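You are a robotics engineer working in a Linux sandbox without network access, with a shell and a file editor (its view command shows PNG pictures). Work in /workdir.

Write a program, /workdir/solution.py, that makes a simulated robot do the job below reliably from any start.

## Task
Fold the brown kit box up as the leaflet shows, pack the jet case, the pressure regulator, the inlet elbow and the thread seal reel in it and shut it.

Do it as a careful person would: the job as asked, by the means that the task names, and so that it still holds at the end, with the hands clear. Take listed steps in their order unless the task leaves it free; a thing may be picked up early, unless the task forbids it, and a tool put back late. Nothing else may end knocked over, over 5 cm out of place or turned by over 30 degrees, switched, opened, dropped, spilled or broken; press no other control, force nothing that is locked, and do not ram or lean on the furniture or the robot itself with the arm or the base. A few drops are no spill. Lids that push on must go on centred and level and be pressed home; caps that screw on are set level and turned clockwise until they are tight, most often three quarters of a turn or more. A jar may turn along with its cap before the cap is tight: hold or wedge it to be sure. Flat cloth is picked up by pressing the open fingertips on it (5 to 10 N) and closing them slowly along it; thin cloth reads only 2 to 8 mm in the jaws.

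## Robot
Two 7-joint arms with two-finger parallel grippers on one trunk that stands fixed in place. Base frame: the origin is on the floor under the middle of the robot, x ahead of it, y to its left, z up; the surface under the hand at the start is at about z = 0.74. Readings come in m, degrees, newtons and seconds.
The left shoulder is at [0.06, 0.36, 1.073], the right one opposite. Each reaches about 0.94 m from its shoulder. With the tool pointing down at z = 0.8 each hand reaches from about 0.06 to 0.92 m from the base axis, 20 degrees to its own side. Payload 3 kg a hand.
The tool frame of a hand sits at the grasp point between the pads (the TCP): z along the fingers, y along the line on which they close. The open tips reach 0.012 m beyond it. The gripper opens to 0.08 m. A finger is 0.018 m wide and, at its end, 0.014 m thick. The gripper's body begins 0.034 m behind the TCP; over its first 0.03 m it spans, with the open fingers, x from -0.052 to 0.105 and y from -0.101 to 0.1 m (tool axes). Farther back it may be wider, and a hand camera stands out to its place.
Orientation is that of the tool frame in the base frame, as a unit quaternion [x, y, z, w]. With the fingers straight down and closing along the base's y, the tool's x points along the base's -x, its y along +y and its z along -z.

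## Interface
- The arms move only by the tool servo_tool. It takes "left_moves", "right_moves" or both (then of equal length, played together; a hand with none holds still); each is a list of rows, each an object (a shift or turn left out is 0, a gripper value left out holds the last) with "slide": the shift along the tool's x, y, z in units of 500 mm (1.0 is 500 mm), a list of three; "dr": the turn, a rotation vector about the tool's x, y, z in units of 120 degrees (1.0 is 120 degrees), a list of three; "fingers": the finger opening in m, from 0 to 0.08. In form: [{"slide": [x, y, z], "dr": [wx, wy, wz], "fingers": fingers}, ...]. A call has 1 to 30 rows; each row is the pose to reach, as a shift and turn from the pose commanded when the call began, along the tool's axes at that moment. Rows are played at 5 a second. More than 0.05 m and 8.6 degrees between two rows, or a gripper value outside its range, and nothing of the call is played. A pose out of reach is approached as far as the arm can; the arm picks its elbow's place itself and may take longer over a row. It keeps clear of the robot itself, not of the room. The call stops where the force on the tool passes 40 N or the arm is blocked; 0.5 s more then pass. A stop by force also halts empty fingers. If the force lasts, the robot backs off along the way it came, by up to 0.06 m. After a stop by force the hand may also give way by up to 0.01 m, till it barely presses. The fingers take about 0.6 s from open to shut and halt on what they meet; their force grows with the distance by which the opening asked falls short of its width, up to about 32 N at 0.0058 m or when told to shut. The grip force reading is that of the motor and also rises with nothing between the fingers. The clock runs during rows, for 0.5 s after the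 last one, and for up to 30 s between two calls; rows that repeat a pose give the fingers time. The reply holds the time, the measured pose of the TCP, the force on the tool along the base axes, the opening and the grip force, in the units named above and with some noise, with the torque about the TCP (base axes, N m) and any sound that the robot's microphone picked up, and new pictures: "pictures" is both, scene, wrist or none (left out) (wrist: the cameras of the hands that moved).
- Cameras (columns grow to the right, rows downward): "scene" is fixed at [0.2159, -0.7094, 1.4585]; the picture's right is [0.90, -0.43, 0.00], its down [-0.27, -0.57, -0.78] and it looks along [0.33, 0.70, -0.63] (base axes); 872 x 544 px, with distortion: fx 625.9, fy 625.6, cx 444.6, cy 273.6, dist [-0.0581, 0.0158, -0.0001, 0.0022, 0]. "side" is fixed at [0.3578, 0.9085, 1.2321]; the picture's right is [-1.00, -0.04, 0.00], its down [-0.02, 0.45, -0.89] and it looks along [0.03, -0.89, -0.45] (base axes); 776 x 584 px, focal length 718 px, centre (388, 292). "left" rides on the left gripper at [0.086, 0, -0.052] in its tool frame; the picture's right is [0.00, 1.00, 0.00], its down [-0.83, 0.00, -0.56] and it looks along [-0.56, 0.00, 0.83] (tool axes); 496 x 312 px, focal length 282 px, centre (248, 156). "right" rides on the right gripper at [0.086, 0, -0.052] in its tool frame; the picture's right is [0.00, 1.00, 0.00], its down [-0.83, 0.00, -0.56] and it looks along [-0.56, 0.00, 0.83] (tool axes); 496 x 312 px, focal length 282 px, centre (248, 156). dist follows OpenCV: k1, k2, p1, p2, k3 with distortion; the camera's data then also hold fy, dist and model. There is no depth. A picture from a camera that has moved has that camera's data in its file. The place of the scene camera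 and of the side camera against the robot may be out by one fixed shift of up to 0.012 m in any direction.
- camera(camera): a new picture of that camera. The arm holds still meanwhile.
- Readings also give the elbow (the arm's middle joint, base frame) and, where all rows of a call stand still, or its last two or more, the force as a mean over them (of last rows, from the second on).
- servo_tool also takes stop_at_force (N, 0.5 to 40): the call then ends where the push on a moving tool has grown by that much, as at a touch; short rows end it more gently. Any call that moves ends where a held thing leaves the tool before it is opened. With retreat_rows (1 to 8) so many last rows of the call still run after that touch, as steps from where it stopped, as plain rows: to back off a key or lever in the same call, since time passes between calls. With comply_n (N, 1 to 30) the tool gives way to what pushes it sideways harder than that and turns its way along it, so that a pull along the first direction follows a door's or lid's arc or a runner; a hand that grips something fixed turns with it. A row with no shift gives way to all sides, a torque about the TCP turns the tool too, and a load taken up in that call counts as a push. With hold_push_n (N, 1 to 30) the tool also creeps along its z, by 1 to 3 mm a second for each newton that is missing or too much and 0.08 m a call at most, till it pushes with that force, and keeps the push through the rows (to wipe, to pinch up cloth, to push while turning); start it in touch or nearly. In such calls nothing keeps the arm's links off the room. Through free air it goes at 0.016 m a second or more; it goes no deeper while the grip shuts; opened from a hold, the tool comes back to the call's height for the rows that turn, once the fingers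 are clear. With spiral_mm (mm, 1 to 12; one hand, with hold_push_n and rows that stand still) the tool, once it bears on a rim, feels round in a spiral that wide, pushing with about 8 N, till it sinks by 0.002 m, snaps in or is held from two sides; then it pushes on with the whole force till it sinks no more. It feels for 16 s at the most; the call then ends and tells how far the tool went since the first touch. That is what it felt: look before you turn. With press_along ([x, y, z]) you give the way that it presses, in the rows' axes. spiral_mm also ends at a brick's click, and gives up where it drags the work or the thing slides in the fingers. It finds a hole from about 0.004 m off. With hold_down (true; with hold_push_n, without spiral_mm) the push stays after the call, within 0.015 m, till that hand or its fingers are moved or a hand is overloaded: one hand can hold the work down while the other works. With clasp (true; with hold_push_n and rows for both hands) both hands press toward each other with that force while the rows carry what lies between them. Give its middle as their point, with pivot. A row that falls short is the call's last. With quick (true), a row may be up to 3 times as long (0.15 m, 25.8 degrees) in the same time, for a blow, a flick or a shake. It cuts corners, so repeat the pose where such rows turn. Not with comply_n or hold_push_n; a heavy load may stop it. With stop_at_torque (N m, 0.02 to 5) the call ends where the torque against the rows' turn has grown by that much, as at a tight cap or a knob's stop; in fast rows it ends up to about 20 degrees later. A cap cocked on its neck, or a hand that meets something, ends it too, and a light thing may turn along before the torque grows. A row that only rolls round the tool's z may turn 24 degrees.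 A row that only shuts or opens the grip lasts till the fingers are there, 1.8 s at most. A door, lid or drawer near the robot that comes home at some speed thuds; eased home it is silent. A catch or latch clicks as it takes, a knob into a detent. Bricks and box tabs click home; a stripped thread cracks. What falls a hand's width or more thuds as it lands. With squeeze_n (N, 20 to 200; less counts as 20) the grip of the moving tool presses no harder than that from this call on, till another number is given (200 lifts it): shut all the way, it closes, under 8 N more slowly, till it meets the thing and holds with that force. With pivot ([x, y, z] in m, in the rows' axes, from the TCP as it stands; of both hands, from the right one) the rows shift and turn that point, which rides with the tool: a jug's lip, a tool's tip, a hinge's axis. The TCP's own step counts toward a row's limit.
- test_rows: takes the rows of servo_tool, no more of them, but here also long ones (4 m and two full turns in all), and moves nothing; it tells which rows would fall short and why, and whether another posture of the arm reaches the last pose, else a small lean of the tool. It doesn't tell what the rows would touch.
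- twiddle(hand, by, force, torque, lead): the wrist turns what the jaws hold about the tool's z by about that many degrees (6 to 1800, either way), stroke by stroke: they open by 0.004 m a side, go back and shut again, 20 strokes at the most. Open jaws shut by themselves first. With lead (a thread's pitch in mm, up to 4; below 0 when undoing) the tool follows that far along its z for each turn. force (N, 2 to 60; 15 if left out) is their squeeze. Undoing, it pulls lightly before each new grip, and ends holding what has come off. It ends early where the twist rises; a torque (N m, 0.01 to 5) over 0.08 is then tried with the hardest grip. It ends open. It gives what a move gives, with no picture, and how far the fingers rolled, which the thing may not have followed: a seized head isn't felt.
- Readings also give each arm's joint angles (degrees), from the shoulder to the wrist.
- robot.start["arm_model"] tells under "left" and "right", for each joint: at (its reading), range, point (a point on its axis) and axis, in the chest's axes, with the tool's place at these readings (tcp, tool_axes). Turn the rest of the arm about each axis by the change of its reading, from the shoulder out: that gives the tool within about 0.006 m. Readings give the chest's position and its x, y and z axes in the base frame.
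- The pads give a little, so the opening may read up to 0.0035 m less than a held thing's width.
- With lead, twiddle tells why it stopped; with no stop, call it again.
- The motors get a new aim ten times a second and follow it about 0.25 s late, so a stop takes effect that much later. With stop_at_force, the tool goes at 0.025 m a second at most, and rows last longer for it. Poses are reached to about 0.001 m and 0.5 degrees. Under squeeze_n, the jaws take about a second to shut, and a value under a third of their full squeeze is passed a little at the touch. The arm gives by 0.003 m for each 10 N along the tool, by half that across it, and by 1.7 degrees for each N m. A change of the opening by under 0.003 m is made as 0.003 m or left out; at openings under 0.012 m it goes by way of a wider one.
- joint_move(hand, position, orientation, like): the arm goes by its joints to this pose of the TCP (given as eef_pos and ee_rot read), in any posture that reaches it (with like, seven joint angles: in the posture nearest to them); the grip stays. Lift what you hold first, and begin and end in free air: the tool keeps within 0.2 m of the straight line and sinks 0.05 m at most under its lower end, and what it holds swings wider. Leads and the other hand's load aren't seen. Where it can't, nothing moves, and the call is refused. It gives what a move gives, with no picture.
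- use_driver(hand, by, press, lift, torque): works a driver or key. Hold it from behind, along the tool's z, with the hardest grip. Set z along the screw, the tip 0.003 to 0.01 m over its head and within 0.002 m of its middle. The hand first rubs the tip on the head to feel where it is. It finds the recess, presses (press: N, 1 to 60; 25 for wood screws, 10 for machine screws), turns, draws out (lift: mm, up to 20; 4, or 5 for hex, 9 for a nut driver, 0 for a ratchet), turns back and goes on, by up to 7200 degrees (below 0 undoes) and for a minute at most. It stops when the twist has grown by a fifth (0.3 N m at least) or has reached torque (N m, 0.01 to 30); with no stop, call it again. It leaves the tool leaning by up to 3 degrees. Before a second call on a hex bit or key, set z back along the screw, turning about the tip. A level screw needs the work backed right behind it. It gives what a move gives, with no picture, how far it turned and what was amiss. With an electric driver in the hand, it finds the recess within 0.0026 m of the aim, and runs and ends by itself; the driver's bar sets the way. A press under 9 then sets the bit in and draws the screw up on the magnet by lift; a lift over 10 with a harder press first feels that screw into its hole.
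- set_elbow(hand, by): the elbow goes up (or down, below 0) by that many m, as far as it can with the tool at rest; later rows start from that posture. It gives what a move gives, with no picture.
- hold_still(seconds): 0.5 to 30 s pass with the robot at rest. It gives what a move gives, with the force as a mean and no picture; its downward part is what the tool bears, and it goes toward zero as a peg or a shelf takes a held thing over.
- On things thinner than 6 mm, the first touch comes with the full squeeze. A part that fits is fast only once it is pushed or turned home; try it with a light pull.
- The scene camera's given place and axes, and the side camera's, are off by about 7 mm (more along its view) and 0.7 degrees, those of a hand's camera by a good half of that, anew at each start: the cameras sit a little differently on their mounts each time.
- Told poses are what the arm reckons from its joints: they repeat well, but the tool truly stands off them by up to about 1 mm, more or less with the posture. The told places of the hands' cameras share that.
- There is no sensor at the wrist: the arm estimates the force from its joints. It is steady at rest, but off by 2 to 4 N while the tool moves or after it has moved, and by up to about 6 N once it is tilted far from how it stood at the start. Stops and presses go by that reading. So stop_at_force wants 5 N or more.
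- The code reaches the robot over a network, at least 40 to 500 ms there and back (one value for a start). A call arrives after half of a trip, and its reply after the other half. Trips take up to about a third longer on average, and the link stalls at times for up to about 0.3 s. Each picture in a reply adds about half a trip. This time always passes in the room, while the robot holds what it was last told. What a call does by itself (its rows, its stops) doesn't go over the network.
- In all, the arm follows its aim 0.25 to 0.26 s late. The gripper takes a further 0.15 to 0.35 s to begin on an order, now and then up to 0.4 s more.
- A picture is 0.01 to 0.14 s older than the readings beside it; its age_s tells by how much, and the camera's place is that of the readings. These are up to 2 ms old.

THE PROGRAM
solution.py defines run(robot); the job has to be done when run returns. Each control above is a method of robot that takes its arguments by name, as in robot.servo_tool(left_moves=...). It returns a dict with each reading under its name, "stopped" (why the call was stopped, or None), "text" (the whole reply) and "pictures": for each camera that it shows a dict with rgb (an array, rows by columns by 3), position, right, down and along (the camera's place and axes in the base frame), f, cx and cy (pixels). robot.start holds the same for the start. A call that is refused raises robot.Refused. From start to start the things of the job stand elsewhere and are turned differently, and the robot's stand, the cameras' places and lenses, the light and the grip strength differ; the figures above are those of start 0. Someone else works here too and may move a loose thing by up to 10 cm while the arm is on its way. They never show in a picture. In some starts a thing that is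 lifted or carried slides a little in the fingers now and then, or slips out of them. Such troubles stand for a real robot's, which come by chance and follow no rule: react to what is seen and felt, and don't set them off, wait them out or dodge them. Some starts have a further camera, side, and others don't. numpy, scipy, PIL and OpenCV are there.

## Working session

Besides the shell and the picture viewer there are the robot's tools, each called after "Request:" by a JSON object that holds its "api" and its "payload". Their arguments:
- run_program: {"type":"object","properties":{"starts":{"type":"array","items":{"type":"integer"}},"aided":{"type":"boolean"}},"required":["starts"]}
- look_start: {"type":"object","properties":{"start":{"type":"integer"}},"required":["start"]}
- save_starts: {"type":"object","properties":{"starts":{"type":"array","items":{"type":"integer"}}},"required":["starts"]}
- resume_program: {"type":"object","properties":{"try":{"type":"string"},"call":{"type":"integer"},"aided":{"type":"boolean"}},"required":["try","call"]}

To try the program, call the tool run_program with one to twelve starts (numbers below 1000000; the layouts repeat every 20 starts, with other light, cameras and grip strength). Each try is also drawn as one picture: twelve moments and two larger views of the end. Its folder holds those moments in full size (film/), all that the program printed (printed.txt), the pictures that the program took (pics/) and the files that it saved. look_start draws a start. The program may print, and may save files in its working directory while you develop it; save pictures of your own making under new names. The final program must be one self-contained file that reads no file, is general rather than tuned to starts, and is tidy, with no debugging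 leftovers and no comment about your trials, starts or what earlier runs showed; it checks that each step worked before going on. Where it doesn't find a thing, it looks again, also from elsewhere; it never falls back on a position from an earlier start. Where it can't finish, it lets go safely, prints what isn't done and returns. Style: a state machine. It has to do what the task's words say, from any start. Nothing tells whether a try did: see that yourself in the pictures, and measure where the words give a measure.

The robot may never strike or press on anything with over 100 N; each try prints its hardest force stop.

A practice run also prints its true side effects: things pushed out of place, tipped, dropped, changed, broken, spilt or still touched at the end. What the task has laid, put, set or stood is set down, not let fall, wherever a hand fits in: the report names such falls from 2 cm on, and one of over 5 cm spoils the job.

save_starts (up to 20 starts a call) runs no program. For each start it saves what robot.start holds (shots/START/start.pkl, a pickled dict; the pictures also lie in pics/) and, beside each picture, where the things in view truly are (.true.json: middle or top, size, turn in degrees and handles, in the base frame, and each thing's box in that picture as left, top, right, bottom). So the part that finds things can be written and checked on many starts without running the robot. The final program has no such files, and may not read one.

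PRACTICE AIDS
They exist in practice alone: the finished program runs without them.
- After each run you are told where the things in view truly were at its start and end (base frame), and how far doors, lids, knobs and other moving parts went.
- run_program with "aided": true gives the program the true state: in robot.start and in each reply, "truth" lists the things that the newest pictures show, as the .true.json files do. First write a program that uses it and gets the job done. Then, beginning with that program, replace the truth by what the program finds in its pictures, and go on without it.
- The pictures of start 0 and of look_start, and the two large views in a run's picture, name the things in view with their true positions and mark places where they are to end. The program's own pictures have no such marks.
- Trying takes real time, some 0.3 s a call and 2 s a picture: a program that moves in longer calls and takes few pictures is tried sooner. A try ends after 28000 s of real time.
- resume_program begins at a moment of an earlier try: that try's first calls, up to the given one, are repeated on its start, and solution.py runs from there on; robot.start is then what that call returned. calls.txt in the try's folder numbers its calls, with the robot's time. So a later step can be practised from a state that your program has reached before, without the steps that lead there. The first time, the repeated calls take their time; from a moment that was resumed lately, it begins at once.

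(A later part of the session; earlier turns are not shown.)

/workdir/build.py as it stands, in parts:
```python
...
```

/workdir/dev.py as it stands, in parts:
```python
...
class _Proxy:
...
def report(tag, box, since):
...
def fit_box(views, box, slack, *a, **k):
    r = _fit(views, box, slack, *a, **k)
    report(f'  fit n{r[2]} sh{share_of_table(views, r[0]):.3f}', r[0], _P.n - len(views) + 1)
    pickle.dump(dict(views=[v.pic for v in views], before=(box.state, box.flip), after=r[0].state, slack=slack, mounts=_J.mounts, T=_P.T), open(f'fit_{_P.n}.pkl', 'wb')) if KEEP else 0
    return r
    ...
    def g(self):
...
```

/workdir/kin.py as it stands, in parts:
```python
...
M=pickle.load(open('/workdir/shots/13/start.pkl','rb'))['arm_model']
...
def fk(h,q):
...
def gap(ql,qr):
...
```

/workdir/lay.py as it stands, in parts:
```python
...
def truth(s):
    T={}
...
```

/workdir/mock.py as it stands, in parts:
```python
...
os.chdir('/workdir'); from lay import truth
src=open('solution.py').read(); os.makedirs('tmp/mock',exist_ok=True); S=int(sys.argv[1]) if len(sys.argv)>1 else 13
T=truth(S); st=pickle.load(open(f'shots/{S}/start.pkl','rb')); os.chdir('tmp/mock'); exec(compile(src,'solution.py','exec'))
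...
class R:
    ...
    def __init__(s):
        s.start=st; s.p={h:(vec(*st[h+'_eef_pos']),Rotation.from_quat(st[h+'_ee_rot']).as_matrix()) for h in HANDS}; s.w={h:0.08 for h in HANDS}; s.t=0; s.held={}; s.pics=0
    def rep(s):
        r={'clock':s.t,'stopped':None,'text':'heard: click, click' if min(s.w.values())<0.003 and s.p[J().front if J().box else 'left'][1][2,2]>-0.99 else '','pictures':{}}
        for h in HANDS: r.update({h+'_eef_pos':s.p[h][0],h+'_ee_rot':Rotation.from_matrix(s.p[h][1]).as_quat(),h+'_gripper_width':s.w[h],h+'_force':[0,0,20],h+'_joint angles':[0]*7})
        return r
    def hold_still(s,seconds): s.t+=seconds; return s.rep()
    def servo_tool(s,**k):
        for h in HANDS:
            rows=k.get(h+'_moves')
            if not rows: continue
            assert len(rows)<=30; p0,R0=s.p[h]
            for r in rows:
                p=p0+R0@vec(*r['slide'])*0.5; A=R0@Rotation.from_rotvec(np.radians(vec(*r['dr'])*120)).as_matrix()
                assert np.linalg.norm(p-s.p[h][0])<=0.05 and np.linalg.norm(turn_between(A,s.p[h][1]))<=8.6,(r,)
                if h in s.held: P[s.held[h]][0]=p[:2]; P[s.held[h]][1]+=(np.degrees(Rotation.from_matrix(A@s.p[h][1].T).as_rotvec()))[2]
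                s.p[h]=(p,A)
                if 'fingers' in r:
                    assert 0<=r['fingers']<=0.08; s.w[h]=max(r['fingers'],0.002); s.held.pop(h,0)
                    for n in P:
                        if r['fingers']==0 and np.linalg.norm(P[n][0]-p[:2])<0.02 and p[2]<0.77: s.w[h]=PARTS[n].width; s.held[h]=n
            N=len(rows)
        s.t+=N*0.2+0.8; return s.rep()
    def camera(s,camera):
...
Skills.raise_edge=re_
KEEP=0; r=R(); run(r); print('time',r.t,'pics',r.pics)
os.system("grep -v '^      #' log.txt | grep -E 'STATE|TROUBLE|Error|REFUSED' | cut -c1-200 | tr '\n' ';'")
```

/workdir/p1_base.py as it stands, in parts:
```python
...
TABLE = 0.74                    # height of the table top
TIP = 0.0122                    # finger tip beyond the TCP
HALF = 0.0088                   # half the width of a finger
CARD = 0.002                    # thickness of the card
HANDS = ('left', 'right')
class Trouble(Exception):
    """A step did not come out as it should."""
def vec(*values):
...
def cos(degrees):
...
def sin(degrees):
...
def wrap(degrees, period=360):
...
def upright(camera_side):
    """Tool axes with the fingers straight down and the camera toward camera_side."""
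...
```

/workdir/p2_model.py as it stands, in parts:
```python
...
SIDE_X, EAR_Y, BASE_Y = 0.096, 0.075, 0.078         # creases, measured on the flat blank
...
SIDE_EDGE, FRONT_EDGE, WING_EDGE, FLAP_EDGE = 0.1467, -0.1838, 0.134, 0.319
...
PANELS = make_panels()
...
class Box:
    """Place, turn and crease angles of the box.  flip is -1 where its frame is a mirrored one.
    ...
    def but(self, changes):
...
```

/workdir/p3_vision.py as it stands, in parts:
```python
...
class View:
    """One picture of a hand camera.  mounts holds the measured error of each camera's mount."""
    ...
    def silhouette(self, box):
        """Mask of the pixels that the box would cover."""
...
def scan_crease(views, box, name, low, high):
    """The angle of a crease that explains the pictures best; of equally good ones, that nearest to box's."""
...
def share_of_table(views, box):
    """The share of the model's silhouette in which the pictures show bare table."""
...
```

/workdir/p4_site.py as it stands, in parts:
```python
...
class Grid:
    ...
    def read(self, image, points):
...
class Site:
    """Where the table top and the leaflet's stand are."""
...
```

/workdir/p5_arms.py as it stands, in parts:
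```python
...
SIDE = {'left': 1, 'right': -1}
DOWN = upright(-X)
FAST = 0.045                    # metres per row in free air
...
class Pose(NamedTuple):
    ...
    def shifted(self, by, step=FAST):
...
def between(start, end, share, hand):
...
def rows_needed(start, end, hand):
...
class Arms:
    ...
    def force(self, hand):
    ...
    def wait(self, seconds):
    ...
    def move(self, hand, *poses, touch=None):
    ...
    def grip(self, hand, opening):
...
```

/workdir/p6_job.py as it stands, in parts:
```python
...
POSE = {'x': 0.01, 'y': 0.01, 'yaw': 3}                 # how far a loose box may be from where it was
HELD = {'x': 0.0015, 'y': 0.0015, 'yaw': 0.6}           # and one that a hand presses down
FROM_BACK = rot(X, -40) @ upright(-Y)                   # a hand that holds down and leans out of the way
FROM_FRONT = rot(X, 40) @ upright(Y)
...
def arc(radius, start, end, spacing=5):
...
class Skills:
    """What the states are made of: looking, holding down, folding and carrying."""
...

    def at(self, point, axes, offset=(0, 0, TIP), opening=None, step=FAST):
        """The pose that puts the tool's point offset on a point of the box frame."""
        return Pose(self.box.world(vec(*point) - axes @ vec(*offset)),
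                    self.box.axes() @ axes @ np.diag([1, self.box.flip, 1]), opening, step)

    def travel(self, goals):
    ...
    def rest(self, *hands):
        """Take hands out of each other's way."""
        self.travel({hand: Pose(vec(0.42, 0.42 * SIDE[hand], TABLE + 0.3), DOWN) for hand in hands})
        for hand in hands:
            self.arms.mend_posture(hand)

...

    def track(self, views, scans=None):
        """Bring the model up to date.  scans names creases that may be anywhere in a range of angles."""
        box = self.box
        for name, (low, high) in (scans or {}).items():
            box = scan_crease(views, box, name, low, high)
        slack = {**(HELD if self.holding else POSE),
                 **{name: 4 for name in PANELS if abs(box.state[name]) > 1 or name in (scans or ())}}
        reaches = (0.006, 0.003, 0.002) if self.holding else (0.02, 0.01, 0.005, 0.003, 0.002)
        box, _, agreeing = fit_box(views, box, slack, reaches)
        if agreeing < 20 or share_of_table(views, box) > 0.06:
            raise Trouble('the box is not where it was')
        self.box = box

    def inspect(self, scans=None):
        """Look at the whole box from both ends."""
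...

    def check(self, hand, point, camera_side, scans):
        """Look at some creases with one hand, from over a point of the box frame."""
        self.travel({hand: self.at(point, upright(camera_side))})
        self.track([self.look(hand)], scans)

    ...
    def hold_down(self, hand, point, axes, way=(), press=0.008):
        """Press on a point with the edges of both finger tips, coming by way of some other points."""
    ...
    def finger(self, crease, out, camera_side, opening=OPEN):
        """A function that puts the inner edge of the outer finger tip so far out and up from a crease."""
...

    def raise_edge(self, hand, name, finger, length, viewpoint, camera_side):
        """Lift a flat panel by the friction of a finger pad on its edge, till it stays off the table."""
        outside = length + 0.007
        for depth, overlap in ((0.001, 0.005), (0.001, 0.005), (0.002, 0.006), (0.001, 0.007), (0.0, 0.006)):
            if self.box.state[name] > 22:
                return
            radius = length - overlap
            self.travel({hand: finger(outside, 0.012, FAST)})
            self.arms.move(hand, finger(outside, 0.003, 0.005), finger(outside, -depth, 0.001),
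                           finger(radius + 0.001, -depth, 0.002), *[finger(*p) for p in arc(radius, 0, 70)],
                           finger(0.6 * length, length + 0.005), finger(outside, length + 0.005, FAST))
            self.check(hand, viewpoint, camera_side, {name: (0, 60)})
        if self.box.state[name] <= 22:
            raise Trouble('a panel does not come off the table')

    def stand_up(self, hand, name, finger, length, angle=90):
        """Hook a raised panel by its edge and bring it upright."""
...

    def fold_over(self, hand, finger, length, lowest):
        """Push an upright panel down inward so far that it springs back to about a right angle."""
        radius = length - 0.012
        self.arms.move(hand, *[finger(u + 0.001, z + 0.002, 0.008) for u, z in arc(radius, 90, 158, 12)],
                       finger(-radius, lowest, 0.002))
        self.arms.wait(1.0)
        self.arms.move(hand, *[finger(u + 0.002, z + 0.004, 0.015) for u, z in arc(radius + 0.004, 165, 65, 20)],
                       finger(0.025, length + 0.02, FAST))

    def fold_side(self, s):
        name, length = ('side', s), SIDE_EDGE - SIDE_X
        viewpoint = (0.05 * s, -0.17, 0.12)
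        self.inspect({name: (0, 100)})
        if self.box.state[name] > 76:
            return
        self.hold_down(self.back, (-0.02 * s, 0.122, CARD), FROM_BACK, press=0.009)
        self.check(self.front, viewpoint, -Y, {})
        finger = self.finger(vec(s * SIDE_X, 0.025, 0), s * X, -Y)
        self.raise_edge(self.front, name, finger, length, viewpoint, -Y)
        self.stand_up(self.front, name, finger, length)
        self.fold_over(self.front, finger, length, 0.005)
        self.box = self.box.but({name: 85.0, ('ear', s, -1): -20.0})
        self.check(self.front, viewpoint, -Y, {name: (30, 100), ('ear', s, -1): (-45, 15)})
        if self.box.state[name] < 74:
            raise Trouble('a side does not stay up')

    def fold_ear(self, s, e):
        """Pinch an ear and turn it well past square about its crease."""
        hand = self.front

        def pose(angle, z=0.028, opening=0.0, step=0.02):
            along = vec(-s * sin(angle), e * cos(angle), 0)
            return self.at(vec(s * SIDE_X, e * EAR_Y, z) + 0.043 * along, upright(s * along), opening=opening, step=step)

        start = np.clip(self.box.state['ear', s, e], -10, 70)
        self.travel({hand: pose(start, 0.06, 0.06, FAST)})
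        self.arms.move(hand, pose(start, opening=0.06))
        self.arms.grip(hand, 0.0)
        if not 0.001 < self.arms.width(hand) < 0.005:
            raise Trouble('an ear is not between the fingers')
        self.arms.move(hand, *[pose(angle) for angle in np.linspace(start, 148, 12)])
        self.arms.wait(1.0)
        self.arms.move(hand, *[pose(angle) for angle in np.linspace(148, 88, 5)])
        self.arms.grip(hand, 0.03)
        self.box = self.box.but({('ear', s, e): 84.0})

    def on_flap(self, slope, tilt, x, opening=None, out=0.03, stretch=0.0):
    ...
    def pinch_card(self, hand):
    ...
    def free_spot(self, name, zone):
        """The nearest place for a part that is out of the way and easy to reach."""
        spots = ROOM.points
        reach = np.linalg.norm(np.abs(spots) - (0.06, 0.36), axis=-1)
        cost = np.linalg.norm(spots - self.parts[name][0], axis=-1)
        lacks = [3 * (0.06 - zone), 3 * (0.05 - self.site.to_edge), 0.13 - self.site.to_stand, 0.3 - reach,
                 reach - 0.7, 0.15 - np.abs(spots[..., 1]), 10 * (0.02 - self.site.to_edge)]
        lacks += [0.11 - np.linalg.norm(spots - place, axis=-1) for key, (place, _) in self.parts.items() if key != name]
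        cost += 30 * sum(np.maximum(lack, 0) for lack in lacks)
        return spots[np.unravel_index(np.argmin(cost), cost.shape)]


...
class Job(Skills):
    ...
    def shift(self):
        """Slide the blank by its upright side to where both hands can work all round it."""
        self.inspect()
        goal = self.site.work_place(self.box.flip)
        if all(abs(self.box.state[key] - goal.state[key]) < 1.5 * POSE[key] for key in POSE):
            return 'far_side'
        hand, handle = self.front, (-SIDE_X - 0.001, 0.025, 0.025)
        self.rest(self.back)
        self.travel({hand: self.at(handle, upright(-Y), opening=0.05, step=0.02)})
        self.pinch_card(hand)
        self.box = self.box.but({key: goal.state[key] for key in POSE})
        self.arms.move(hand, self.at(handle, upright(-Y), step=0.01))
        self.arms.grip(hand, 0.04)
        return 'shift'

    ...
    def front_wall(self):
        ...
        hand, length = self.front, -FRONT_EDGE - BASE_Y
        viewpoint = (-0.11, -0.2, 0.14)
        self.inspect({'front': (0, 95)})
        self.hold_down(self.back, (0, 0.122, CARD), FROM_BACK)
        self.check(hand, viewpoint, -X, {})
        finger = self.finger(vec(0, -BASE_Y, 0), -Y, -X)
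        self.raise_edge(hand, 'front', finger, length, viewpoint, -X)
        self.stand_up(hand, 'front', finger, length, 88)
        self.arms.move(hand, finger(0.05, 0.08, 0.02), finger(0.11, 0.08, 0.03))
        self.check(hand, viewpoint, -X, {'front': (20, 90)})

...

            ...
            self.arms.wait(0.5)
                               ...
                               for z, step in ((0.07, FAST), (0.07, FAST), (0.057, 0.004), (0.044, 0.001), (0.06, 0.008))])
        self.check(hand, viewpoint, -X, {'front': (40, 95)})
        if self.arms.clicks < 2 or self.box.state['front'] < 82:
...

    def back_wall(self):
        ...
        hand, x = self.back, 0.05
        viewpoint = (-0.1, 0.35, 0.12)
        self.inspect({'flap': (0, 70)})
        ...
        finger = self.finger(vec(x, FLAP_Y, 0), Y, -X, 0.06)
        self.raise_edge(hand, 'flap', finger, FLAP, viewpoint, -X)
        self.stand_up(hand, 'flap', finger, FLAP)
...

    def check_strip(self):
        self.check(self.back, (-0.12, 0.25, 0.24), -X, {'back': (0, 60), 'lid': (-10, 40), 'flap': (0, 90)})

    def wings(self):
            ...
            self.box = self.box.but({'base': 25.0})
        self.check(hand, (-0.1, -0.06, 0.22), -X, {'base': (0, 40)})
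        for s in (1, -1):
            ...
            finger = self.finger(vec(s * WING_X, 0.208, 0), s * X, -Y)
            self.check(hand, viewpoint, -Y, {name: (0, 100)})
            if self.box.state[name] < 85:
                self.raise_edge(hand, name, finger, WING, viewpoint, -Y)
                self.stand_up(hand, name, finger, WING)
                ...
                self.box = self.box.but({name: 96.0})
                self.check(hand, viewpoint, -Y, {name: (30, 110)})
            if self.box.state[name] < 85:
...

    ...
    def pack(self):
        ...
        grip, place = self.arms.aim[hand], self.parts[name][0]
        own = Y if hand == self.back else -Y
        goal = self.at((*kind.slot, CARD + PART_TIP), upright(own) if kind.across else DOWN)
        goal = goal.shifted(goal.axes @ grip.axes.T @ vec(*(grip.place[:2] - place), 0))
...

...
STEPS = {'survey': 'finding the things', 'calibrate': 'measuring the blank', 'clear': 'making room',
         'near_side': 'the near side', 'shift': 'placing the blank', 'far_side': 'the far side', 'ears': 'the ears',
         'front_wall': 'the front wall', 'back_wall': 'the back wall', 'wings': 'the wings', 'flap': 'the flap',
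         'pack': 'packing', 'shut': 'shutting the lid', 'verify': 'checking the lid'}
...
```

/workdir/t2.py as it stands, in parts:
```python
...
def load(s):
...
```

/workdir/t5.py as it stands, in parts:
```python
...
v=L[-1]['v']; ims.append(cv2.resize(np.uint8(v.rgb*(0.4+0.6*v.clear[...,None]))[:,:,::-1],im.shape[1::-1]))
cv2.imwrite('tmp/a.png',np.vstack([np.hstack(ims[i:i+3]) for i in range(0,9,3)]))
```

```bash
cd /workdir && for s in 19 11; do echo == $s; sed -n '/STATE near_side/,$p' runs/044_start$s/log.txt | cut -c1-230 | sed 's/^ *//' | head -42; done
```

```text
== 19
#46 t69 STATE near_side
#47 t73 s l [-20.2 279.9 172.2] F[-1.1 -1.7  0.1] w80.0 q[42, -2, 10, 148, 1, 34, 27]
#47 t73 s r [ -20.  -159.9  172.1] F[-0.2 -1.5 -0.1] w79.6 q[23, 10, -21, 132, 6, 38, -98]
#49 t73   fit n252 sh0.000 (0.506,-0.206,35.4) err(0.1,-0.1,-0.6) tilt0
#50 t79 s l [  9.2 164.3 119.5] F[-1.7  0.4  0. ] w80.0 q[34, 22, 21, 140, 32, -13, 105]
#51 t81 s l [ 20.5 122.5  91.7] F[-2.4 -0.  -1. ] w80.0 q[10, 45, 48, 131, 40, -32, 120]
#51 t81 TROUBLE near_side an arm does not reach ['near_side', 'fold_side', 'hold_down', 'travel']
#52 t82 s l [ 20.7 122.7  91.6] F[-2.4  0.1 -0.7] w80.0 q[10, 45, 48, 131, 40, -32, 120]
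#53 t83 s r [ -19.9 -160.   172.2] F[-0.4 -0.7 -0.3] w79.6 q[23, 10, -21, 132, 6, 38, -98]
#54 t88 s l [252.1 495.  269.8] F[-0.6 -0.4  0.4] w80.0 q[-134, 41, 134, 157, -30, 53, 44]
#54 t88 s r [-167.7 -130.1  281.5] F[ 0.3 -0.7  0.3] w79.6 q[11, -26, -18, 152, -10, 53, -14]
#55 t90 s l [293.1 560.4 300. ] F[ 0.2  0.4 -0.6] w80.0 q[-137, 46, 131, 152, -36, 67, 20]
#55 t90 s r [-194.5 -123.9  300.7] F[ 0.8 -0.3  0.2] w79.6 q[6, -32, -15, 154, -10, 58, -2]
#56 t95 j l [292.4 560.9 300.3] F[-0.6 -0.   0.4] w80.0 q[-6, -31, -4, 154, -2, 57, -8]
#57 t98 s l [287.4 416.2 430.1] F[-1.  -0.9  2.7] w0.0 q[0, -1, 6, 103, 3, 108, 6]
#57 t98 s r [-59.5 -72.5 430.6] F[-0.9 -1.8  0.2] w0.0 q[14, -1, -8, 103, 3, 108, 6]
#60 t100 s l [303.9 404.  410.6] F[-0.9 -1.1 -0.2] w0.0 q[1, -12, 6, 119, 2, 81, 6]
#60 t100 s r [-43.5 -84.4 410.7] F[ 0.7 -0.6 -0.1] w0.0 q[14, -12, -6, 119, 0, 81, 8]
#62 t100   fit n478 sh0.000 (0.507,-0.207,35.4) err(1.1,-0.7,-0.6) tilt0
#62 t100 STATE near_side
#63 t106 s l [-20.2 278.7 172.3] F[-0.8 -0.5  0. ] w80.0 q[20, -2, 33, 148, 2, 34, 26]
#63 t106 s r [ -20.6 -160.5  172.2] F[-0.2  0.2  1.4] w79.8 q[12, 10, -11, 132, 3, 38, -96]
#65 t106   fit n252 sh0.000 (0.506,-0.206,35.4) err(0.2,-0.0,-0.6) tilt0
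#66 t112 s l [  9.8 163.3 118.8] F[-0.6 -0.  -1.1] w80.0 q[36, 22, 16, 142, 16, -13, 120]
#67 t114 s l [ 20.8 121.2  91.9] F[-2.7 -0.9 -1.6] w80.0 q[10, 44, 48, 131, 39, -32, 120]
#67 t114 TROUBLE near_side an arm does not reach ['near_side', 'fold_side', 'hold_down', 'travel']
#68 t115 s l [ 21.  121.4  91.7] F[-2.7 -0.8 -1.5] w80.0 q[10, 44, 48, 131, 39, -32, 120]
#69 t116 s r [ -20.1 -161.1  172.5] F[-0.8  0.2  0.8] w79.8 q[12, 10, -11, 132, 3, 38, -96]
#70 t121 s l [250.3 495.6 268.5] F[-0.4 -2.4  1. ] w80.0 q[-135, 41, 135, 158, -30, 53, 43]
#70 t121 s r [-168.6 -130.1  280.3] F[ 0.3 -1.1 -1.4] w79.8 q[2, -25, -10, 152, -5, 53, -17]
#71 t122 s l [291.1 561.5 299.1] F[-0.  -0.4  1.4] w80.0 q[-138, 46, 132, 152, -36, 67, 20]
#71 t122 s r [-193.8 -124.   300. ] F[-0.9  0.3  0.5] w79.8 q[-1, -31, -8, 154, -5, 57, -6]
#72 t128 j l [292.7 560.5 300.1] F[-0.4 -0.3 -0.2] w80.0 q[-6, -31, -4, 154, -2, 57, -8]
#73 t130 s l [287.1 415.6 429. ] F[-0.1 -0.   0.5] w0.0 q[1, -1, 6, 103, 3, 108, 6]
#73 t130 s r [-59.6 -73.2 429.4] F[ 0.  -0.9  0.5] w0.0 q[5, -1, 1, 103, 3, 108, 6]
#76 t133 s l [303.3 404.5 409.9] F[-0.4  0.4  0.4] w0.0 q[1, -12, 6, 119, 2, 82, 6]
#76 t133 s r [-43.4 -84.3 410.7] F[-0.5 -0.7  0.5] w0.0 q[6, -12, 1, 119, 1, 81, 6]
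#78 t133   fit n489 sh0.000 (0.507,-0.207,35.4) err(1.2,-0.7,-0.6) tilt0
#78 t133 STATE near_side
#79 t138 s l [-20.9 279.5 171.6] F[-1.7  0.2  1.2] w79.6 q[21, -2, 32, 148, 2, 34, 27]
#79 t138 s r [ -20.5 -159.9  172.4] F[-0.7 -0.8  0.1] w80.0 q[5, 10, -4, 132, 1, 38, -95]
#81 t138   fit n251 sh0.000 (0.506,-0.206,35.4) err(0.2,-0.2,-0.6) tilt0
== 11
#41 t65 STATE near_side
#42 t68 s l [-20.3 280.5 172.2] F[-0.6  0.5  0.2] w80.0 q[34, -2, 8, 148, 1, 34, -6]
#42 t68 s r [ -20.4 -159.9  172.3] F[ 0.5 -0.8  0.3] w79.6 q[-17, -6, 16, 152, 3, 33, -75]
#44 t68   fit n278 sh0.001 (0.465,-0.205,12.0) err(0.9,-0.1,-0.0) tilt0
#45 t73 s l [  9.6 164.3 119.2] F[-1.7  1.4  0.3] w80.0 q[30, 20, 21, 133, 71, 8, 42]
#46 t76 s l [ 20.1 123.3  44.9] F[-1.4  1.8  1.1] w80.0 q[28, 37, 22, 116, 116, 10, 30]
#47 t79 s l [ 20.5 123.   17.1] F[-4.5  5.9 23.6] w80.0 q[30, 40, 19, 114, 120, 12, 26]
#48 t81 s r [ -50.5 -169.3  132. ] F[ 0.5 -1.8  2.2] w79.6 q[-16, -3, 13, 158, 2, 25, -107]
#49 t81   fit n91 sh0.006 (0.465,-0.205,12.1) err(0.6,0.1,0.1) tilt0
#50 t84 s r [-114.    25.3   26.2] F[-0.9 -0.1 -0.5] w79.6 q[18, 16, -1, 162, -53, 0, -33]
#51 t86 s r [-111.    25.1   13.9] F[-1.7 -0.2 -0.2] w79.6 q[22, 20, -6, 160, -56, -3, -30]
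#51 t86   txt ['stopped in row 10 (right hand): the force on the tool passed its limit at 40 N (the readings are from after the stop); the commanded pose is now the measured one']
#51 t86 TROUBLE near_side stopped in row 10 (right hand): the force on the tool passed its limit at 40 N (the readings are from after the stop); the commanded pose is now the measured one ['near_side', 'fold_side', 'raise_edge', '
#52 t88 s l [ 21.2 122.8  17.6] F[-1.1  2.5  3.3] w80.0 q[30, 40, 19, 114, 120, 12, 26]
#53 t88 s r [-110.9   25.3   13.7] F[-0.9  0.5  0.5] w79.6 q[23, 20, -7, 160, -56, -3, -30]
#54 t94 s l [ 87.6 620.7 299.2] F[-1.5  0.1 -0.2] w80.0 q[-6, -31, -4, 154, -2, 57, -8]
#54 t94 s r [ -88.8 -201.   299.8] F[-0.6  0.  -0.1] w79.6 q[-34, -34, 24, 154, 16, 58, -22]
#55 t96 s l [140.9 485.9 429.1] F[-2.1 -0.1  1.3] w0.0 q[0, -1, 6, 103, 3, 108, 6]
#55 t96 s r [  14.4 -100.7  429.7] F[-3.  -0.4  1.7] w0.0 q[-33, -1, 38, 103, 4, 108, 6]
#58 t98 s l [159.9 481.7 409.8] F[-1.   0.8  1.5] w0.0 q[1, -12, 6, 119, 2, 81, 6]
#58 t98 s r [  33.8 -104.5  410.2] F[-0.9 -0.3  0.1] w0.0 q[-35, -16, 37, 119, 10, 82, -1]
#60 t98   fit n511 sh0.000 (0.465,-0.205,11.9) err(0.1,0.4,-0.1) tilt0
#60 t98 STATE near_side
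#61 t103 s l [-20.3 279.3 171.7] F[-2.1  1.8  2.2] w80.0 q[19, -2, 23, 148, 2, 34, -7]
#61 t103 s r [ -20.8 -160.2  171.9] F[-0.7  0.2  1. ] w79.6 q[-26, -6, 26, 153, 5, 33, -76]
#63 t103   fit n277 sh0.001 (0.465,-0.205,12.1) err(0.1,-0.2,0.1) tilt0
#64 t108 s l [  9.9 163.5 118.8] F[-1.6  1.4  1.7] w80.0 q[12, 24, 39, 135, 59, 1, 50]
#65 t110 s l [ 19.6 122.1  44.9] F[-2.6  1.9  1.4] w80.0 q[-10, 66, 65, 123, 58, -26, 59]
#66 t114 s l [ 20.3 122.5  17.2] F[-3.6  4.9 27.3] w80.0 q[-9, 70, 63, 122, 51, -27, 63]
#67 t116 s r [ -50.2 -170.4  132.2] F[0.2 0.2 1.9] w79.6 q[-25, -3, 22, 158, 3, 25, -108]
#68 t116   fit n92 sh0.005 (0.465,-0.205,12.2) err(-0.1,1.0,0.2) tilt0
#69 t119 s r [-114.3   25.7   26. ] F[0.8 0.2 0.9] w79.6 q[0, 18, 13, 159, -70, 4, -19]
#70 t126 s r [-86.6  25.   68.9] F[ 1.5 -0.6 -1.7] w79.6 q[-20, 9, 39, 163, -36, 10, -49]
#71 t126 s r [-114.2   24.7   69.7] F[2.1 1.1 0.2] w79.6 q[-22, 6, 41, 168, -33, 8, -50]
#72 t129 s r [ -50.6 -170.2  132. ] F[-0.8 -1.   1.1] w79.6 q[-43, -3, 40, 158, 5, 25, -109]
#73 t129   fit n93 sh0.004 (0.467,-0.205,12.8) err(0.2,0.2,-0.2) tilt0 Sn=5
#74 t133 s r [-114.    25.8   25.7] F[0.4 0.3 1.2] w79.6 q[-2, 18, 14, 159, -69, 5, -21]
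#75 t135 s r [-114.    25.3   13.8] F[-0.7  0.2  0.8] w79.6 q[2, 21, 11, 157, -76, 4, -15]
#75 t135   txt ['stopped in row 7 (right hand): the force on the tool passed its limit at 40 N (the readings are from after the stop); the commanded pose is now the measured one']
#75 t135 TROUBLE near_side stopped in row 7 (right hand): the force on the tool passed its limit at 40 N (the readings are from after the stop); the commanded pose is now the measured one ['near_side', 'fold_side', 'raise_edge', '
#76 t136 s l [ 21.7 122.4  17.5] F[-0.4  1.9  2.6] w80.0 q[-10, 70, 63, 122, 51, -27, 63]
#77 t137 s r [-114.    25.2   13.9] F[-0.8  0.2  0.9] w79.6 q[2, 21, 11, 157, -76, 4, -15]
```

```bash
cd /workdir && cat > ik.py <<'E'
import numpy as np, cv2
from kin import fk, M, gap
from scipy.spatial.transform import Rotation as Rot
def jac(h,q):
    p,R,P,A=fk(h,q); return p,R,np.vstack([np.cross(A,p-P).T,0.3*A.T])
def step(h,q,p,R,it=4):
    q=np.array(q,float); lim=np.array(M[h]['range'])
    for _ in range(it):
        p0,R0,J=jac(h,q); e=np.r_[p-p0,0.3*Rot.from_matrix(R@R0.T).as_rotvec()]
        free=np.ones(7,bool)
        for _ in range(3):
            Jf=J*free; d=np.degrees(Jf.T@np.linalg.solve(Jf@Jf.T+1e-5*np.eye(6),e)); bad=((q+d<lim[:,0])&(d<0))|((q+d>lim[:,1])&(d>0))
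            if not bad.any(): break
            free&=~bad
        q=np.clip(q+d*min(1,15/(np.abs(d).max()+1e-9)),lim[:,0],lim[:,1])
    p0,R0,J=jac(h,q)
    return q,np.linalg.norm(p-p0)+0.3*Rot.from_matrix(R@R0.T).magnitude(),np.linalg.svd(J)[1][-1]
E
cat > t7.py <<'E'
exec(''.join(open(f).read()+'\n' for f in('p1_base.py','p2_model.py','p3_vision.py','p4_site.py','p5_arms.py','p6_job.py')))
import ik; from lay import truth
def reach(h,goal):
    q=np.array([0,-12,0,119,0,81,0.]); p,R,_=ik.jac(h,q); a=Pose(p,R)
    for b in (Pose(goal.place+0.15*Z,DOWN),goal.shifted(0.1*Z),goal):
        n=rows_needed(a,b,h)
        for k in range(1,n+1):
            c=between(a,b,k/n,h); q,e,s=ik.step(h,q,c.place,c.axes,2)
        a=b
    return ik.step(h,q,c.place,c.axes,3)
if __name__=='__main__':
  for s in range(20):
    B=truth(s)['brown kit box']; fl=1 if abs(B['yaw'])<90 else -1
    K=Skills.__new__(Skills); K.box=Box(*B['centre'][:2],B['yaw'] if fl>0 else wrap(B['yaw']-180),fl); out=f"{s:2} {B['centre'][0]:.2f} {B['centre'][1]:5.2f} {K.box.state['yaw']:3.0f}"
    for e,w,hh,A in ((1,K.front,K.back,FROM_BACK),(-1,K.back,K.front,FROM_FRONT)):
        qh,eh,sh=reach(hh,K.at((0.02,0.122*e,0),A,(-HALF,0,TIP))); f=K.finger(vec(-SIDE_X,0.025*e,0),-X,-Y*e)
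        qw,ew,sw=reach(w,f(0.057,0)); q2,_,_=reach(w,f(-0.038,0.005)); Q={hh:qh,w:qw}; g=ik.gap(Q['left'],Q['right'])[0]; Q[w]=q2; g2=ik.gap(Q['left'],Q['right'])[0]
        out+=f" | H{eh*1000:2.0f} s{sh:.2f} {qh[[2,4,5,6]].round().astype(int)} W s{sw:.2f} {qw[[3,4,5]].round().astype(int)} gap {g[0]:.2f} {g2[0]:.2f}"
    print(out)
E
python3 t7.py
```

```text
 0 0.54  0.10 -24 | H 0 s0.09 [ 62  40 -31  75] W s0.07 [147 -25   7] gap 0.17 0.10 | H 0 s0.13 [10 41 51 39] W s0.12 [ 98 -35  39] gap 0.17 0.10
 1 0.46 -0.11  25 | H26 s0.12 [ 48  12 -32 115] W s0.05 [159 -18  -1] gap 0.17 0.10 | H 0 s0.13 [10 47 46 31] W s0.12 [107 -39  36] gap 0.17 0.10
 2 0.56 -0.17  -7 | H 0 s0.10 [30 44 22 66] W s0.07 [143 -27  11] gap 0.17 0.10 | H 0 s0.11 [ 8 70 38 32] W s0.12 [ 98 -41  40] gap 0.17 0.10
 3 0.45 -0.16 -12 | H 0 s0.08 [38 52 15 55] W s0.05 [155 -34   3] gap 0.17 0.10 | H 0 s0.11 [-2 92 39 16] W s0.12 [114 -48  34] gap 0.17 0.10
 4 0.46 -0.15  12 | H 0 s0.08 [ 63  44 -27  65] W s0.05 [160 -21  -2] gap 0.17 0.10 | H 0 s0.12 [ 6 59 44 26] W s0.12 [104 -42  38] gap 0.17 0.10
 5 0.45 -0.16 -17 | H 0 s0.10 [35 47 20 57] W s0.05 [154 -35   4] gap 0.17 0.10 | H 0 s0.10 [ -5 100  40  14] W s0.12 [116 -49  33] gap 0.17 0.10
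 6 0.51 -0.05   8 | H 0 s0.06 [33 92 15 29] W s0.07 [140 -37  13] gap 0.17 0.10 | H 0 s0.11 [17 62 35 37] W s0.11 [120 -40  28] gap 0.17 0.10
 7 0.45 -0.04 -21 | H 0 s0.09 [ 10 126  30  10] W s0.07 [139 -45  16] gap 0.17 0.10 | H 0 s0.11 [24 53 33 41] W s0.09 [135 -41  19] gap 0.17 0.10
 8 0.61 -0.14   8 | H 0 s0.08 [34 52 11 67] W s0.09 [135 -27  15] gap 0.17 0.10 | H 0 s0.13 [ 9 48 48 44] W s0.11 [ 86 -35  44] gap 0.17 0.10
 9 0.63 -0.04  21 | H 0 s0.04 [41 81  3 43] W s0.10 [125 -34  22] gap 0.17 0.10 | H 0 s0.11 [12 36 55 52] W s0.12 [ 97 -31  39] gap 0.17 0.10
10 0.59 -0.04  31 | H 0 s0.08 [ 64  44 -32  68] W s0.09 [132 -34  18] gap 0.17 0.10 | H 0 s0.11 [13 31 59 48] W s0.12 [100 -31  37] gap 0.17 0.10
11 0.46 -0.20  12 | H 0 s0.10 [ 54  30 -23  89] W s0.06 [166  -7  -6] gap 0.17 0.10 | H 0 s0.13 [ 1 55 48 24] W s0.12 [ 91 -41  44] gap 0.17 0.10
12 0.52 -0.04  21 | H 0 s0.06 [ 30 125  14  10] W s0.07 [142 -35  12] gap 0.17 0.10 | H 0 s0.12 [16 46 43 42] W s0.12 [115 -37  30] gap 0.17 0.10
13 0.56 -0.05  10 | H 0 s0.06 [34 79 13 40] W s0.09 [133 -35  18] gap 0.17 0.10 | H 0 s0.12 [16 52 39 44] W s0.12 [112 -37  32] gap 0.17 0.10
14 0.58 -0.19  19 | H 0 s0.08 [ 48  38 -14  86] W s0.07 [148 -16   6] gap 0.17 0.10 | H 0 s0.13 [ 5 40 57 37] W s0.09 [ 72 -33  51] gap 0.17 0.10
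15 0.54 -0.07  -7 | H 0 s0.10 [27 54 26 52] W s0.09 [134 -34  17] gap 0.17 0.10 | H 0 s0.09 [17 78 30 33] W s0.11 [118 -41  29] gap 0.17 0.10
16 0.47 -0.17  25 | H20 s0.11 [ 47  19 -32 115] W s0.06 [164  -1  -5] gap 0.17 0.10 | H 0 s0.14 [ 5 44 51 28] W s0.12 [ 92 -38  43] gap 0.17 0.10
17 0.47 -0.20 -25 | H 0 s0.11 [29 34 32 65] W s0.06 [152 -31   6] gap 0.17 0.10 | H 0 s0.10 [ -7 104  40  14] W s0.12 [109 -48  36] gap 0.17 0.10
18 0.46 -0.23  28 | H19 s0.10 [ 45  29 -33 117] W s0.04 [167  33  -8] gap 0.17 0.10 | H 0 s0.14 [ 1 39 56 24] W s0.09 [ 73 -36  52] gap 0.17 0.10
19 0.51 -0.21  36 | H32 s0.08 [ 43  36 -32 118] W s0.06 [161  14  -2] gap 0.17 0.10 | H 0 s0.13 [ 4 32 62 29] W s0.08 [ 67 -32  54] gap 0.17 0.10
```

```bash
cd /workdir && cat > fv.py <<'E'
# fv.py RUN_start calls... : overlay fitted model on the views of fit_N.pkl
import sys,pickle,glob
exec(''.join(open(f).read()+'\n' for f in('p1_base.py','p2_model.py','p3_vision.py','p4_site.py')))
def loadfit(run,n):
    d=pickle.load(open(glob.glob(f'runs/{run}*/fit_{n}.pkl')[0],'rb')); V=[View(p,h,d['mounts'],o) for p,h,o in d['views']]
    return d,V,Box(0,0,0,d['before'][1]).but(d['before'][0]),Box(0,0,0,d['before'][1]).but(d['after'])
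if __name__=='__main__':
  ims=[]
  for a in sys.argv[1:]:
    if not a.isdigit(): run=a; continue
    d,V,b0,b=loadfit(run,a)
    for v in V:
        im=np.uint8(v.rgb[:,:,::-1]).copy()
        cv2.drawContours(im,cv2.findContours(v.silhouette(b),cv2.RETR_LIST,cv2.CHAIN_APPROX_NONE)[0],-1,(255,0,255),1); cv2.putText(im,f'{run} {a}',(3,12),0,0.4,(0,255,255)); ims.append(im)
  c=min(3,len(ims)) if len(ims)!=4 else 2
  while len(ims)%c: ims.append(ims[0]*0)
  cv2.imwrite('tmp/a.png',np.vstack([np.hstack(ims[i:i+c]) for i in range(0,len(ims),c)]))
E
python3 fv.py 044_start13 60 65 72 76 102
```

```text
(no output)
```

View /workdir/tmp/a.png

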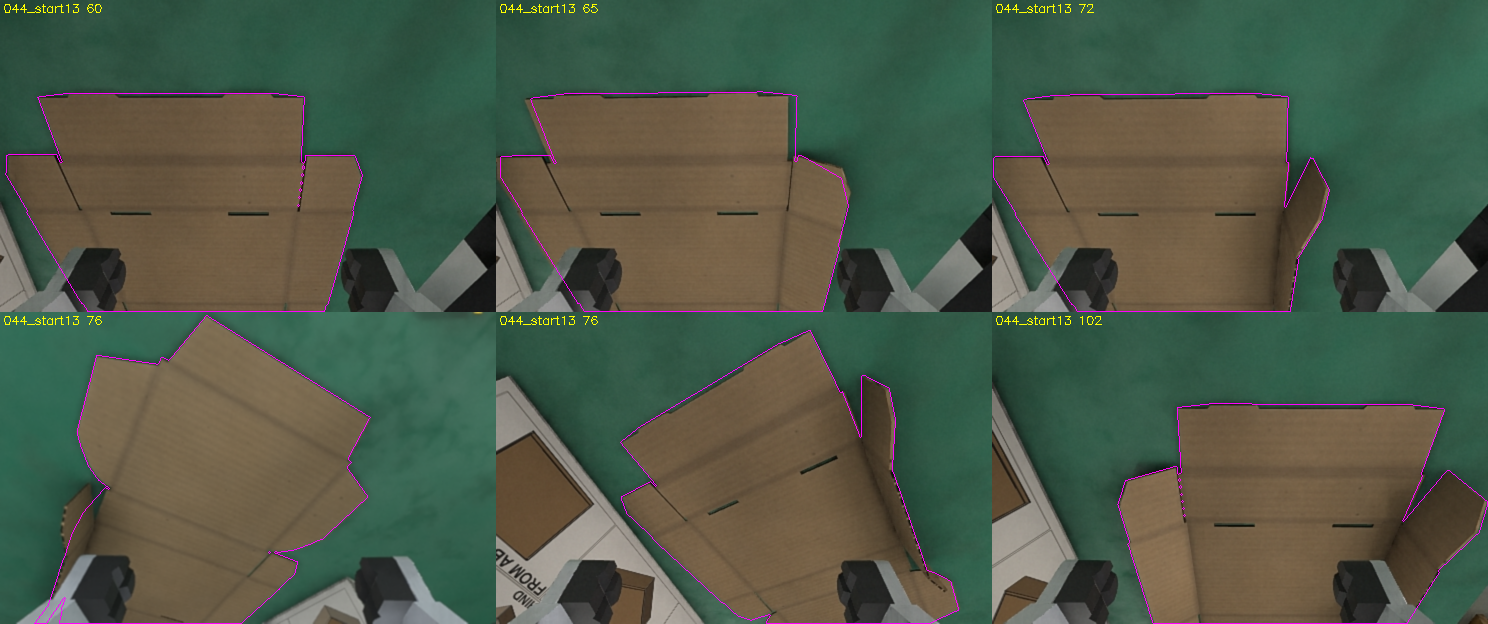

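```bash
cd /workdir && cat > ed.py <<'E'
def sub(f,*pairs):
    s=open(f).read()
    for a,b in zip(pairs[::2],pairs[1::2]):
        assert s.count(a)==1,(s.count(a),a)
        s=s.replace(a,b)
    open(f,'w').write(s)
def method(f,name,new):
    import re
    s=open(f).read(); m=re.search(r'^( *)def '+name+r'\(.*?(?=^\1(def |# )|^\S|\Z)' if True else '',s,re.S|re.M)
    i=m.start(); ind=m.group(1); L=s[i:].split('\n'); n=1
    while n<len(L) and (not L[n].strip() or L[n].startswith(ind+' ')): n+=1
    while not L[n-1].strip(): n-=1
    open(f,'w').write(s[:i]+new.strip('\n')+('\n' if new.strip() else '')+'\n'.join(L[n+(0 if new.strip() else 1):]))
E
python3 - <<'E'
from ed import *
F='p6_job.py'
sub(F,"""HELD = {'x': 0.0015, 'y': 0.0015, 'yaw': 0.6}           # and one that a hand presses down
""","")
method(F,'track','''
    def track(self, views, scans=None):
        """Bring the model up to date.  scans names creases that may be anywhere in a range of angles."""
        scans = scans or {}
        box = fit_box(views, self.box, POSE, (0.02, 0.01, 0.005))[0]
        for name, (low, high) in scans.items():
            box = scan_crease(views, box, name, low, high)
        slack = {**POSE, **{name: 4 for name in PANELS if abs(box.state[name]) > 1 or name in scans}}
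        box, _, agreeing = fit_box(views, box, slack, (0.008, 0.004, 0.002))
        if agreeing < 20 or share_of_table(views, box) > 0.06:
            raise Trouble('the box is not where it was')
        self.box = box
''')
method(F,'fold_over','''
    def fold_over(self, hand, finger, length, lowest):
        """Push an upright panel down inward so far that it springs back to about a right angle."""
        radius = length - 0.012
        self.arms.move(hand, *[finger(u + 0.001, z + 0.002, 0.008) for u, z in arc(radius, 90, 156, 12)])
        for z in np.arange(0.013, lowest - 0.0001, -0.002):
            self.arms.move(hand, finger(-radius, z, 0.002))
            if np.linalg.norm(self.arms.force(hand)) > 26:
                break
        self.arms.wait(0.5)
        self.arms.move(hand, *[finger(u + 0.002, z + 0.004, 0.015) for u, z in arc(radius + 0.004, 165, 65, 20)],
                       finger(0.025, length + 0.02, FAST))
''')
method(F,'fold_side','''
    def fold_side(self, s):
        hand, name, length = self.back, ('side', s), SIDE_EDGE - SIDE_X
        viewpoint = (0.05 * s, 0.15, 0.12)
        self.inspect({name: (0, 100)})
        if self.box.state[name] > 76:
            return
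        self.hold_down(self.front, (-0.02 * s, -0.123, CARD), FROM_FRONT, press=0.009)
        self.check(hand, viewpoint, Y, {})
        finger = self.finger(vec(s * SIDE_X, -0.027, 0), s * X, Y)
        self.raise_edge(hand, name, finger, length, viewpoint, Y)
        self.stand_up(hand, name, finger, length)
        self.fold_over(hand, finger, length, 0.003)
        self.box = self.box.but({name: 83.0, ('ear', s, -1): -12.0, ('ear', s, 1): -12.0})
        self.check(hand, viewpoint, Y, {name: (30, 100)})
        if self.box.state[name] < 74:
            raise Trouble('a side does not stay up')
''')
sub(F,"""        hand, handle = self.front, (-SIDE_X - 0.001, 0.025, 0.025)
        self.rest(self.back)
        self.travel({hand: self.at(handle, upright(-Y), opening=0.05, step=0.02)})""","""        hand, handle = self.back, (-SIDE_X - 0.001, 0.025, 0.025)
        self.rest(self.front)
        self.travel({hand: self.at(handle, upright(Y), opening=0.05, step=0.02)})""",
"self.at(handle, upright(-Y), step=0.01)","self.at(handle, upright(Y), step=0.01)")
sub('dev.py',"    report(f'  fit n","    if len(a[0] if a else ())==3 and a[0][0]==0.02: return r\n    report(f'  fit n")
sub('mock.py',"src=open","import ik\nsrc=open","s.pics=0","s.pics=0; s.q={h:np.array(st[h+'_joint angles']) for h in HANDS}; s.W={}",
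"                s.p[h]=(p,A)\n","""                s.p[h]=(p,A)
                if IK:
                    s.q[h],e,sv=ik.step(h,s.q[h],p,A,2); fr=[f.name for f in traceback.extract_stack()]; stt=[n for n in fr if n in STEPS][:1]
                    w=s.W.setdefault((stt[0] if stt else '',h),dict(e=0,sv=1,j3=0,gap=1,q=None)); w['e']=max(w['e'],e); w['j3']=max(w['j3'],abs(s.q[h][2]))
                    if p[2]<0.80 and sv<w['sv']: w['sv']=sv; w['q']=s.q[h].round().astype(int)
                    if r is rows[-1]: w['gap']=min(w['gap'],min(g[0] for g in ik.gap(s.q['left'],s.q['right']) if not {'hand','flange'}&set(g[1:3])))
""","h+'_joint angles':[0]*7","h+'_joint angles':list(s.q[h])","    def hold_still","""    def joint_move(s,hand,like,**k):
        q=np.array(like,float)
        for _ in range(10): q,e,sv=ik.step(hand,q,*s.p[hand])
        s.q[hand]=q; return s.rep()
    def hold_still""","KEEP=0; r=R()","""IK=len(sys.argv)>2
if IK: Site.work_place=lambda self,flip: Box(float(sys.argv[2]),float(sys.argv[3])*flip,0,flip)
KEEP=0; r=R()""","os.system(","""for k,w in r.W.items():
    if w['q'] is not None or w['e']>0.004: print(k[0],k[1][0],'e%.0f sv%.2f j3 %.0f gap %.2f'%(w['e']*1000,w['sv'],w['j3'],w['gap']),w['q'])
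if not IK: os.system(""")
E
python3 build.py && python3 mock.py 3 0.43 -0.05
```

```text
The box is folded, packed and shut.
time 631.9999999999993 pics 68
clear l e1 sv0.03 j3 27 gap 0.62 [  1   7  -8 170  17   3 -24]
near_side l e0 sv0.13 j3 27 gap 0.17 [ 54  45   1 102  -4  32 -43]
near_side r e0 sv0.11 j3 10 gap 0.44 [ 11  17  -9 150  89  41  21]
shift l e0 sv0.09 j3 15 gap 0.41 [ 53  23   1 141  -1  16 -34]
shift r e0 sv0.11 j3 10 gap 0.41 [ 11  18  -9 149  90  41  20]
far_side l e0 sv0.12 j3 15 gap 0.17 [ 47  46  -5 100   8  36 -54]
far_side r e0 sv0.10 j3 6 gap 0.44 [ 18  17   2 150  93  37  21]
ears l e0 sv0.12 j3 29 gap 0.25 [ 38  19 -26 149  89  47  21]
ears r e334 sv0.01 j3 163 gap 0.23 [-30  -2  72 166 -18  11 112]
front_wall l e0 sv0.10 j3 19 gap 0.36 [ 47  23 -14 141 102  38  29]
front_wall r e30 sv0.06 j3 135 gap 0.24 [-21  29  31 148 -61  14  68]
back_wall l e10 sv0.08 j3 138 gap 0.18 [ 142  -36 -138  141  -65   23   60]
back_wall r e2 sv0.12 j3 141 gap 0.22 [-89 -41 139 124 115  45  51]
wings l e0 sv0.13 j3 128 gap 0.47 [ 108  -45 -119  158   -2    9   76]
wings r e1 sv0.11 j3 164 gap 0.17 [-119  -54  164   87   21   44  -54]
flap l e1 sv0.13 j3 126 gap 0.29 [ 106  -45 -118  159   -1    9   76]
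pack l e10 sv0.03 j3 141 gap 0.33 [ -2   7  -7 169  11   4 -20]
pack r e2 sv0.04 j3 162 gap 0.44 [-142  -13  148  160   40   11  -54]
```

```bash
cd /workdir && python3 - <<'E'
from ed import *
F='p6_job.py'
method(F,'fold_ear','''
    def fold_ear(self, s, e):
        """Pinch an ear and turn it well past square about its crease."""
        hand = self.front

        def pose(angle, opening=0.0):
            along = vec(-s * sin(angle), e * cos(angle), 0)
            return self.at(vec(s * SIDE_X, e * EAR_Y, 0.028) + 0.043 * along, upright(s * along), opening=opening, step=0.02)

        now = self.box.state['ear', s, e]
        start = np.clip(now, 15, 70)
        self.travel({hand: pose(np.clip(now, -10, 70), 0.06)._replace(axes=pose(start).axes)})
        self.arms.move(hand, pose(start, 0.05))
        self.pinch_card(hand)
        self.arms.move(hand, *[pose(angle) for angle in np.linspace(start, 148, 18)])
        self.arms.wait(0.5)
        self.arms.move(hand, *[pose(angle) for angle in np.linspace(140, 88, 8)])
        self.arms.grip(hand, 0.03)
        self.box = self.box.but({('ear', s, e): 84.0})
''')
sub(F,"viewpoint = (-0.11, -0.2, 0.14)","viewpoint = (0, -0.2, 0.14)",
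"""        self.check(hand, viewpoint, -X, {})
        finger = self.finger(vec(0, -BASE_Y, 0), -Y, -X)
        self.raise_edge(hand, 'front', finger, length, viewpoint, -X)""","""        self.check(hand, viewpoint, {})
        finger = self.finger(vec(0, -BASE_Y, 0), -Y, -X)
        self.raise_edge(hand, 'front', finger, length, viewpoint)""",
"viewpoint, -X, {'front': (20, 90)}","viewpoint, {'front': (20, 90)}","viewpoint, -X, {'front': (40, 95)}","viewpoint, {'front': (40, 95)}",
"viewpoint = (-0.1, 0.35, 0.12)","viewpoint = (0, 0.33, 0.13)","self.check(hand, viewpoint, -X, {})","self.check(hand, viewpoint, {})","FLAP, viewpoint, -X)","FLAP, viewpoint)",
"(-0.12, 0.25, 0.24), -X,","(0, 0.31, 0.24),","(-0.1, -0.06, 0.22), -X,","(0, -0.08, 0.24),",
"viewpoint, -Y, {name: (0, 100)}","viewpoint, {name: (0, 100)}","WING, viewpoint, -Y)","WING, viewpoint)","viewpoint, -Y, {name: (30, 110)}","viewpoint, {name: (30, 110)}",
"viewpoint, Y, {})","viewpoint, {})","length, viewpoint, Y)","length, viewpoint)","viewpoint, Y, {name: (30, 100)}","viewpoint, {name: (30, 100)}",
"length, viewpoint, camera_side):","length, viewpoint):","viewpoint, camera_side, {name: (0, 60)}","viewpoint, {name: (0, 60)}",
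"def check(self, hand, point, camera_side, scans):","def check(self, hand, point, scans):","self.at(point, upright(camera_side))})","self.at(point, upright(self.own_end(hand)))})",
"    def at(self,","""    def own_end(self, hand):
        return Y if hand == self.back else -Y

    def at(self,""","""        own = Y if hand == self.back else -Y
""","","upright(own) if","upright(self.own_end(hand)) if","0.3 - reach,","0.37 - reach,","vec(0.42, 0.42 * SIDE[hand], TABLE + 0.3)","vec(0.48, 0.42 * SIDE[hand], TABLE + 0.3)")
E
python3 build.py && python3 mock.py 3 0.43 -0.05;  python3 build.py stop=back_wall
```

```text
The box is folded, packed and shut.
time 646.9999999999997 pics 68
clear l e0 sv0.06 j3 22 gap 0.62 [ 36  13  -5 156   6  11  15]
near_side l e0 sv0.12 j3 16 gap 0.17 [ 51  39  10 116 -19  25 -26]
near_side r e0 sv0.11 j3 5 gap 0.44 [  7  17  -4 150  89  40  21]
shift l e0 sv0.09 j3 18 gap 0.42 [ 40  24  12 141 -17  17 -23]
shift r e0 sv0.11 j3 11 gap 0.41 [  7  18  -4 149  89  40  20]
far_side l e0 sv0.12 j3 12 gap 0.17 [ 33  46   9 100  -9  36 -43]
far_side r e0 sv0.10 j3 11 gap 0.44 [ 13  17   6 150  93  36  21]
ears l e0 sv0.11 j3 11 gap 0.25 [ 13  18  -1 149  86  39  21]
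ears r e0 sv0.03 j3 37 gap 0.23 [ 49   7  -9 167  11   6 104]
front_wall l e0 sv0.09 j3 11 gap 0.36 [ 22  23  11 140  99  30  27]
front_wall r e1 sv0.05 j3 50 gap 0.24 [ 37  19   1 145  63  13 -23]
back_wall l e0 sv0.07 j3 22 gap 0.18 [ 15  22   1 148  11  10   6]
back_wall r e0 sv0.10 j3 50 gap 0.22 [ 72  35 -21 122 110  34  46]
wings l e0 sv0.12 j3 19 gap 0.47 [ 25  17 -19 150  82  45  20]
wings r e3 sv0.11 j3 37 gap 0.17 [ 56  53 -10  86  14  43 -50]
flap l e0 sv0.11 j3 39 gap 0.29 [ 25  16 -19 151  82  45  21]
pack l e34 sv0.04 j3 138 gap 0.32 [-41  15  35 159 -43  12 -54]
pack r e0 sv0.04 j3 53 gap 0.44 [ 14  11 -13 162  18   8 -38]
```

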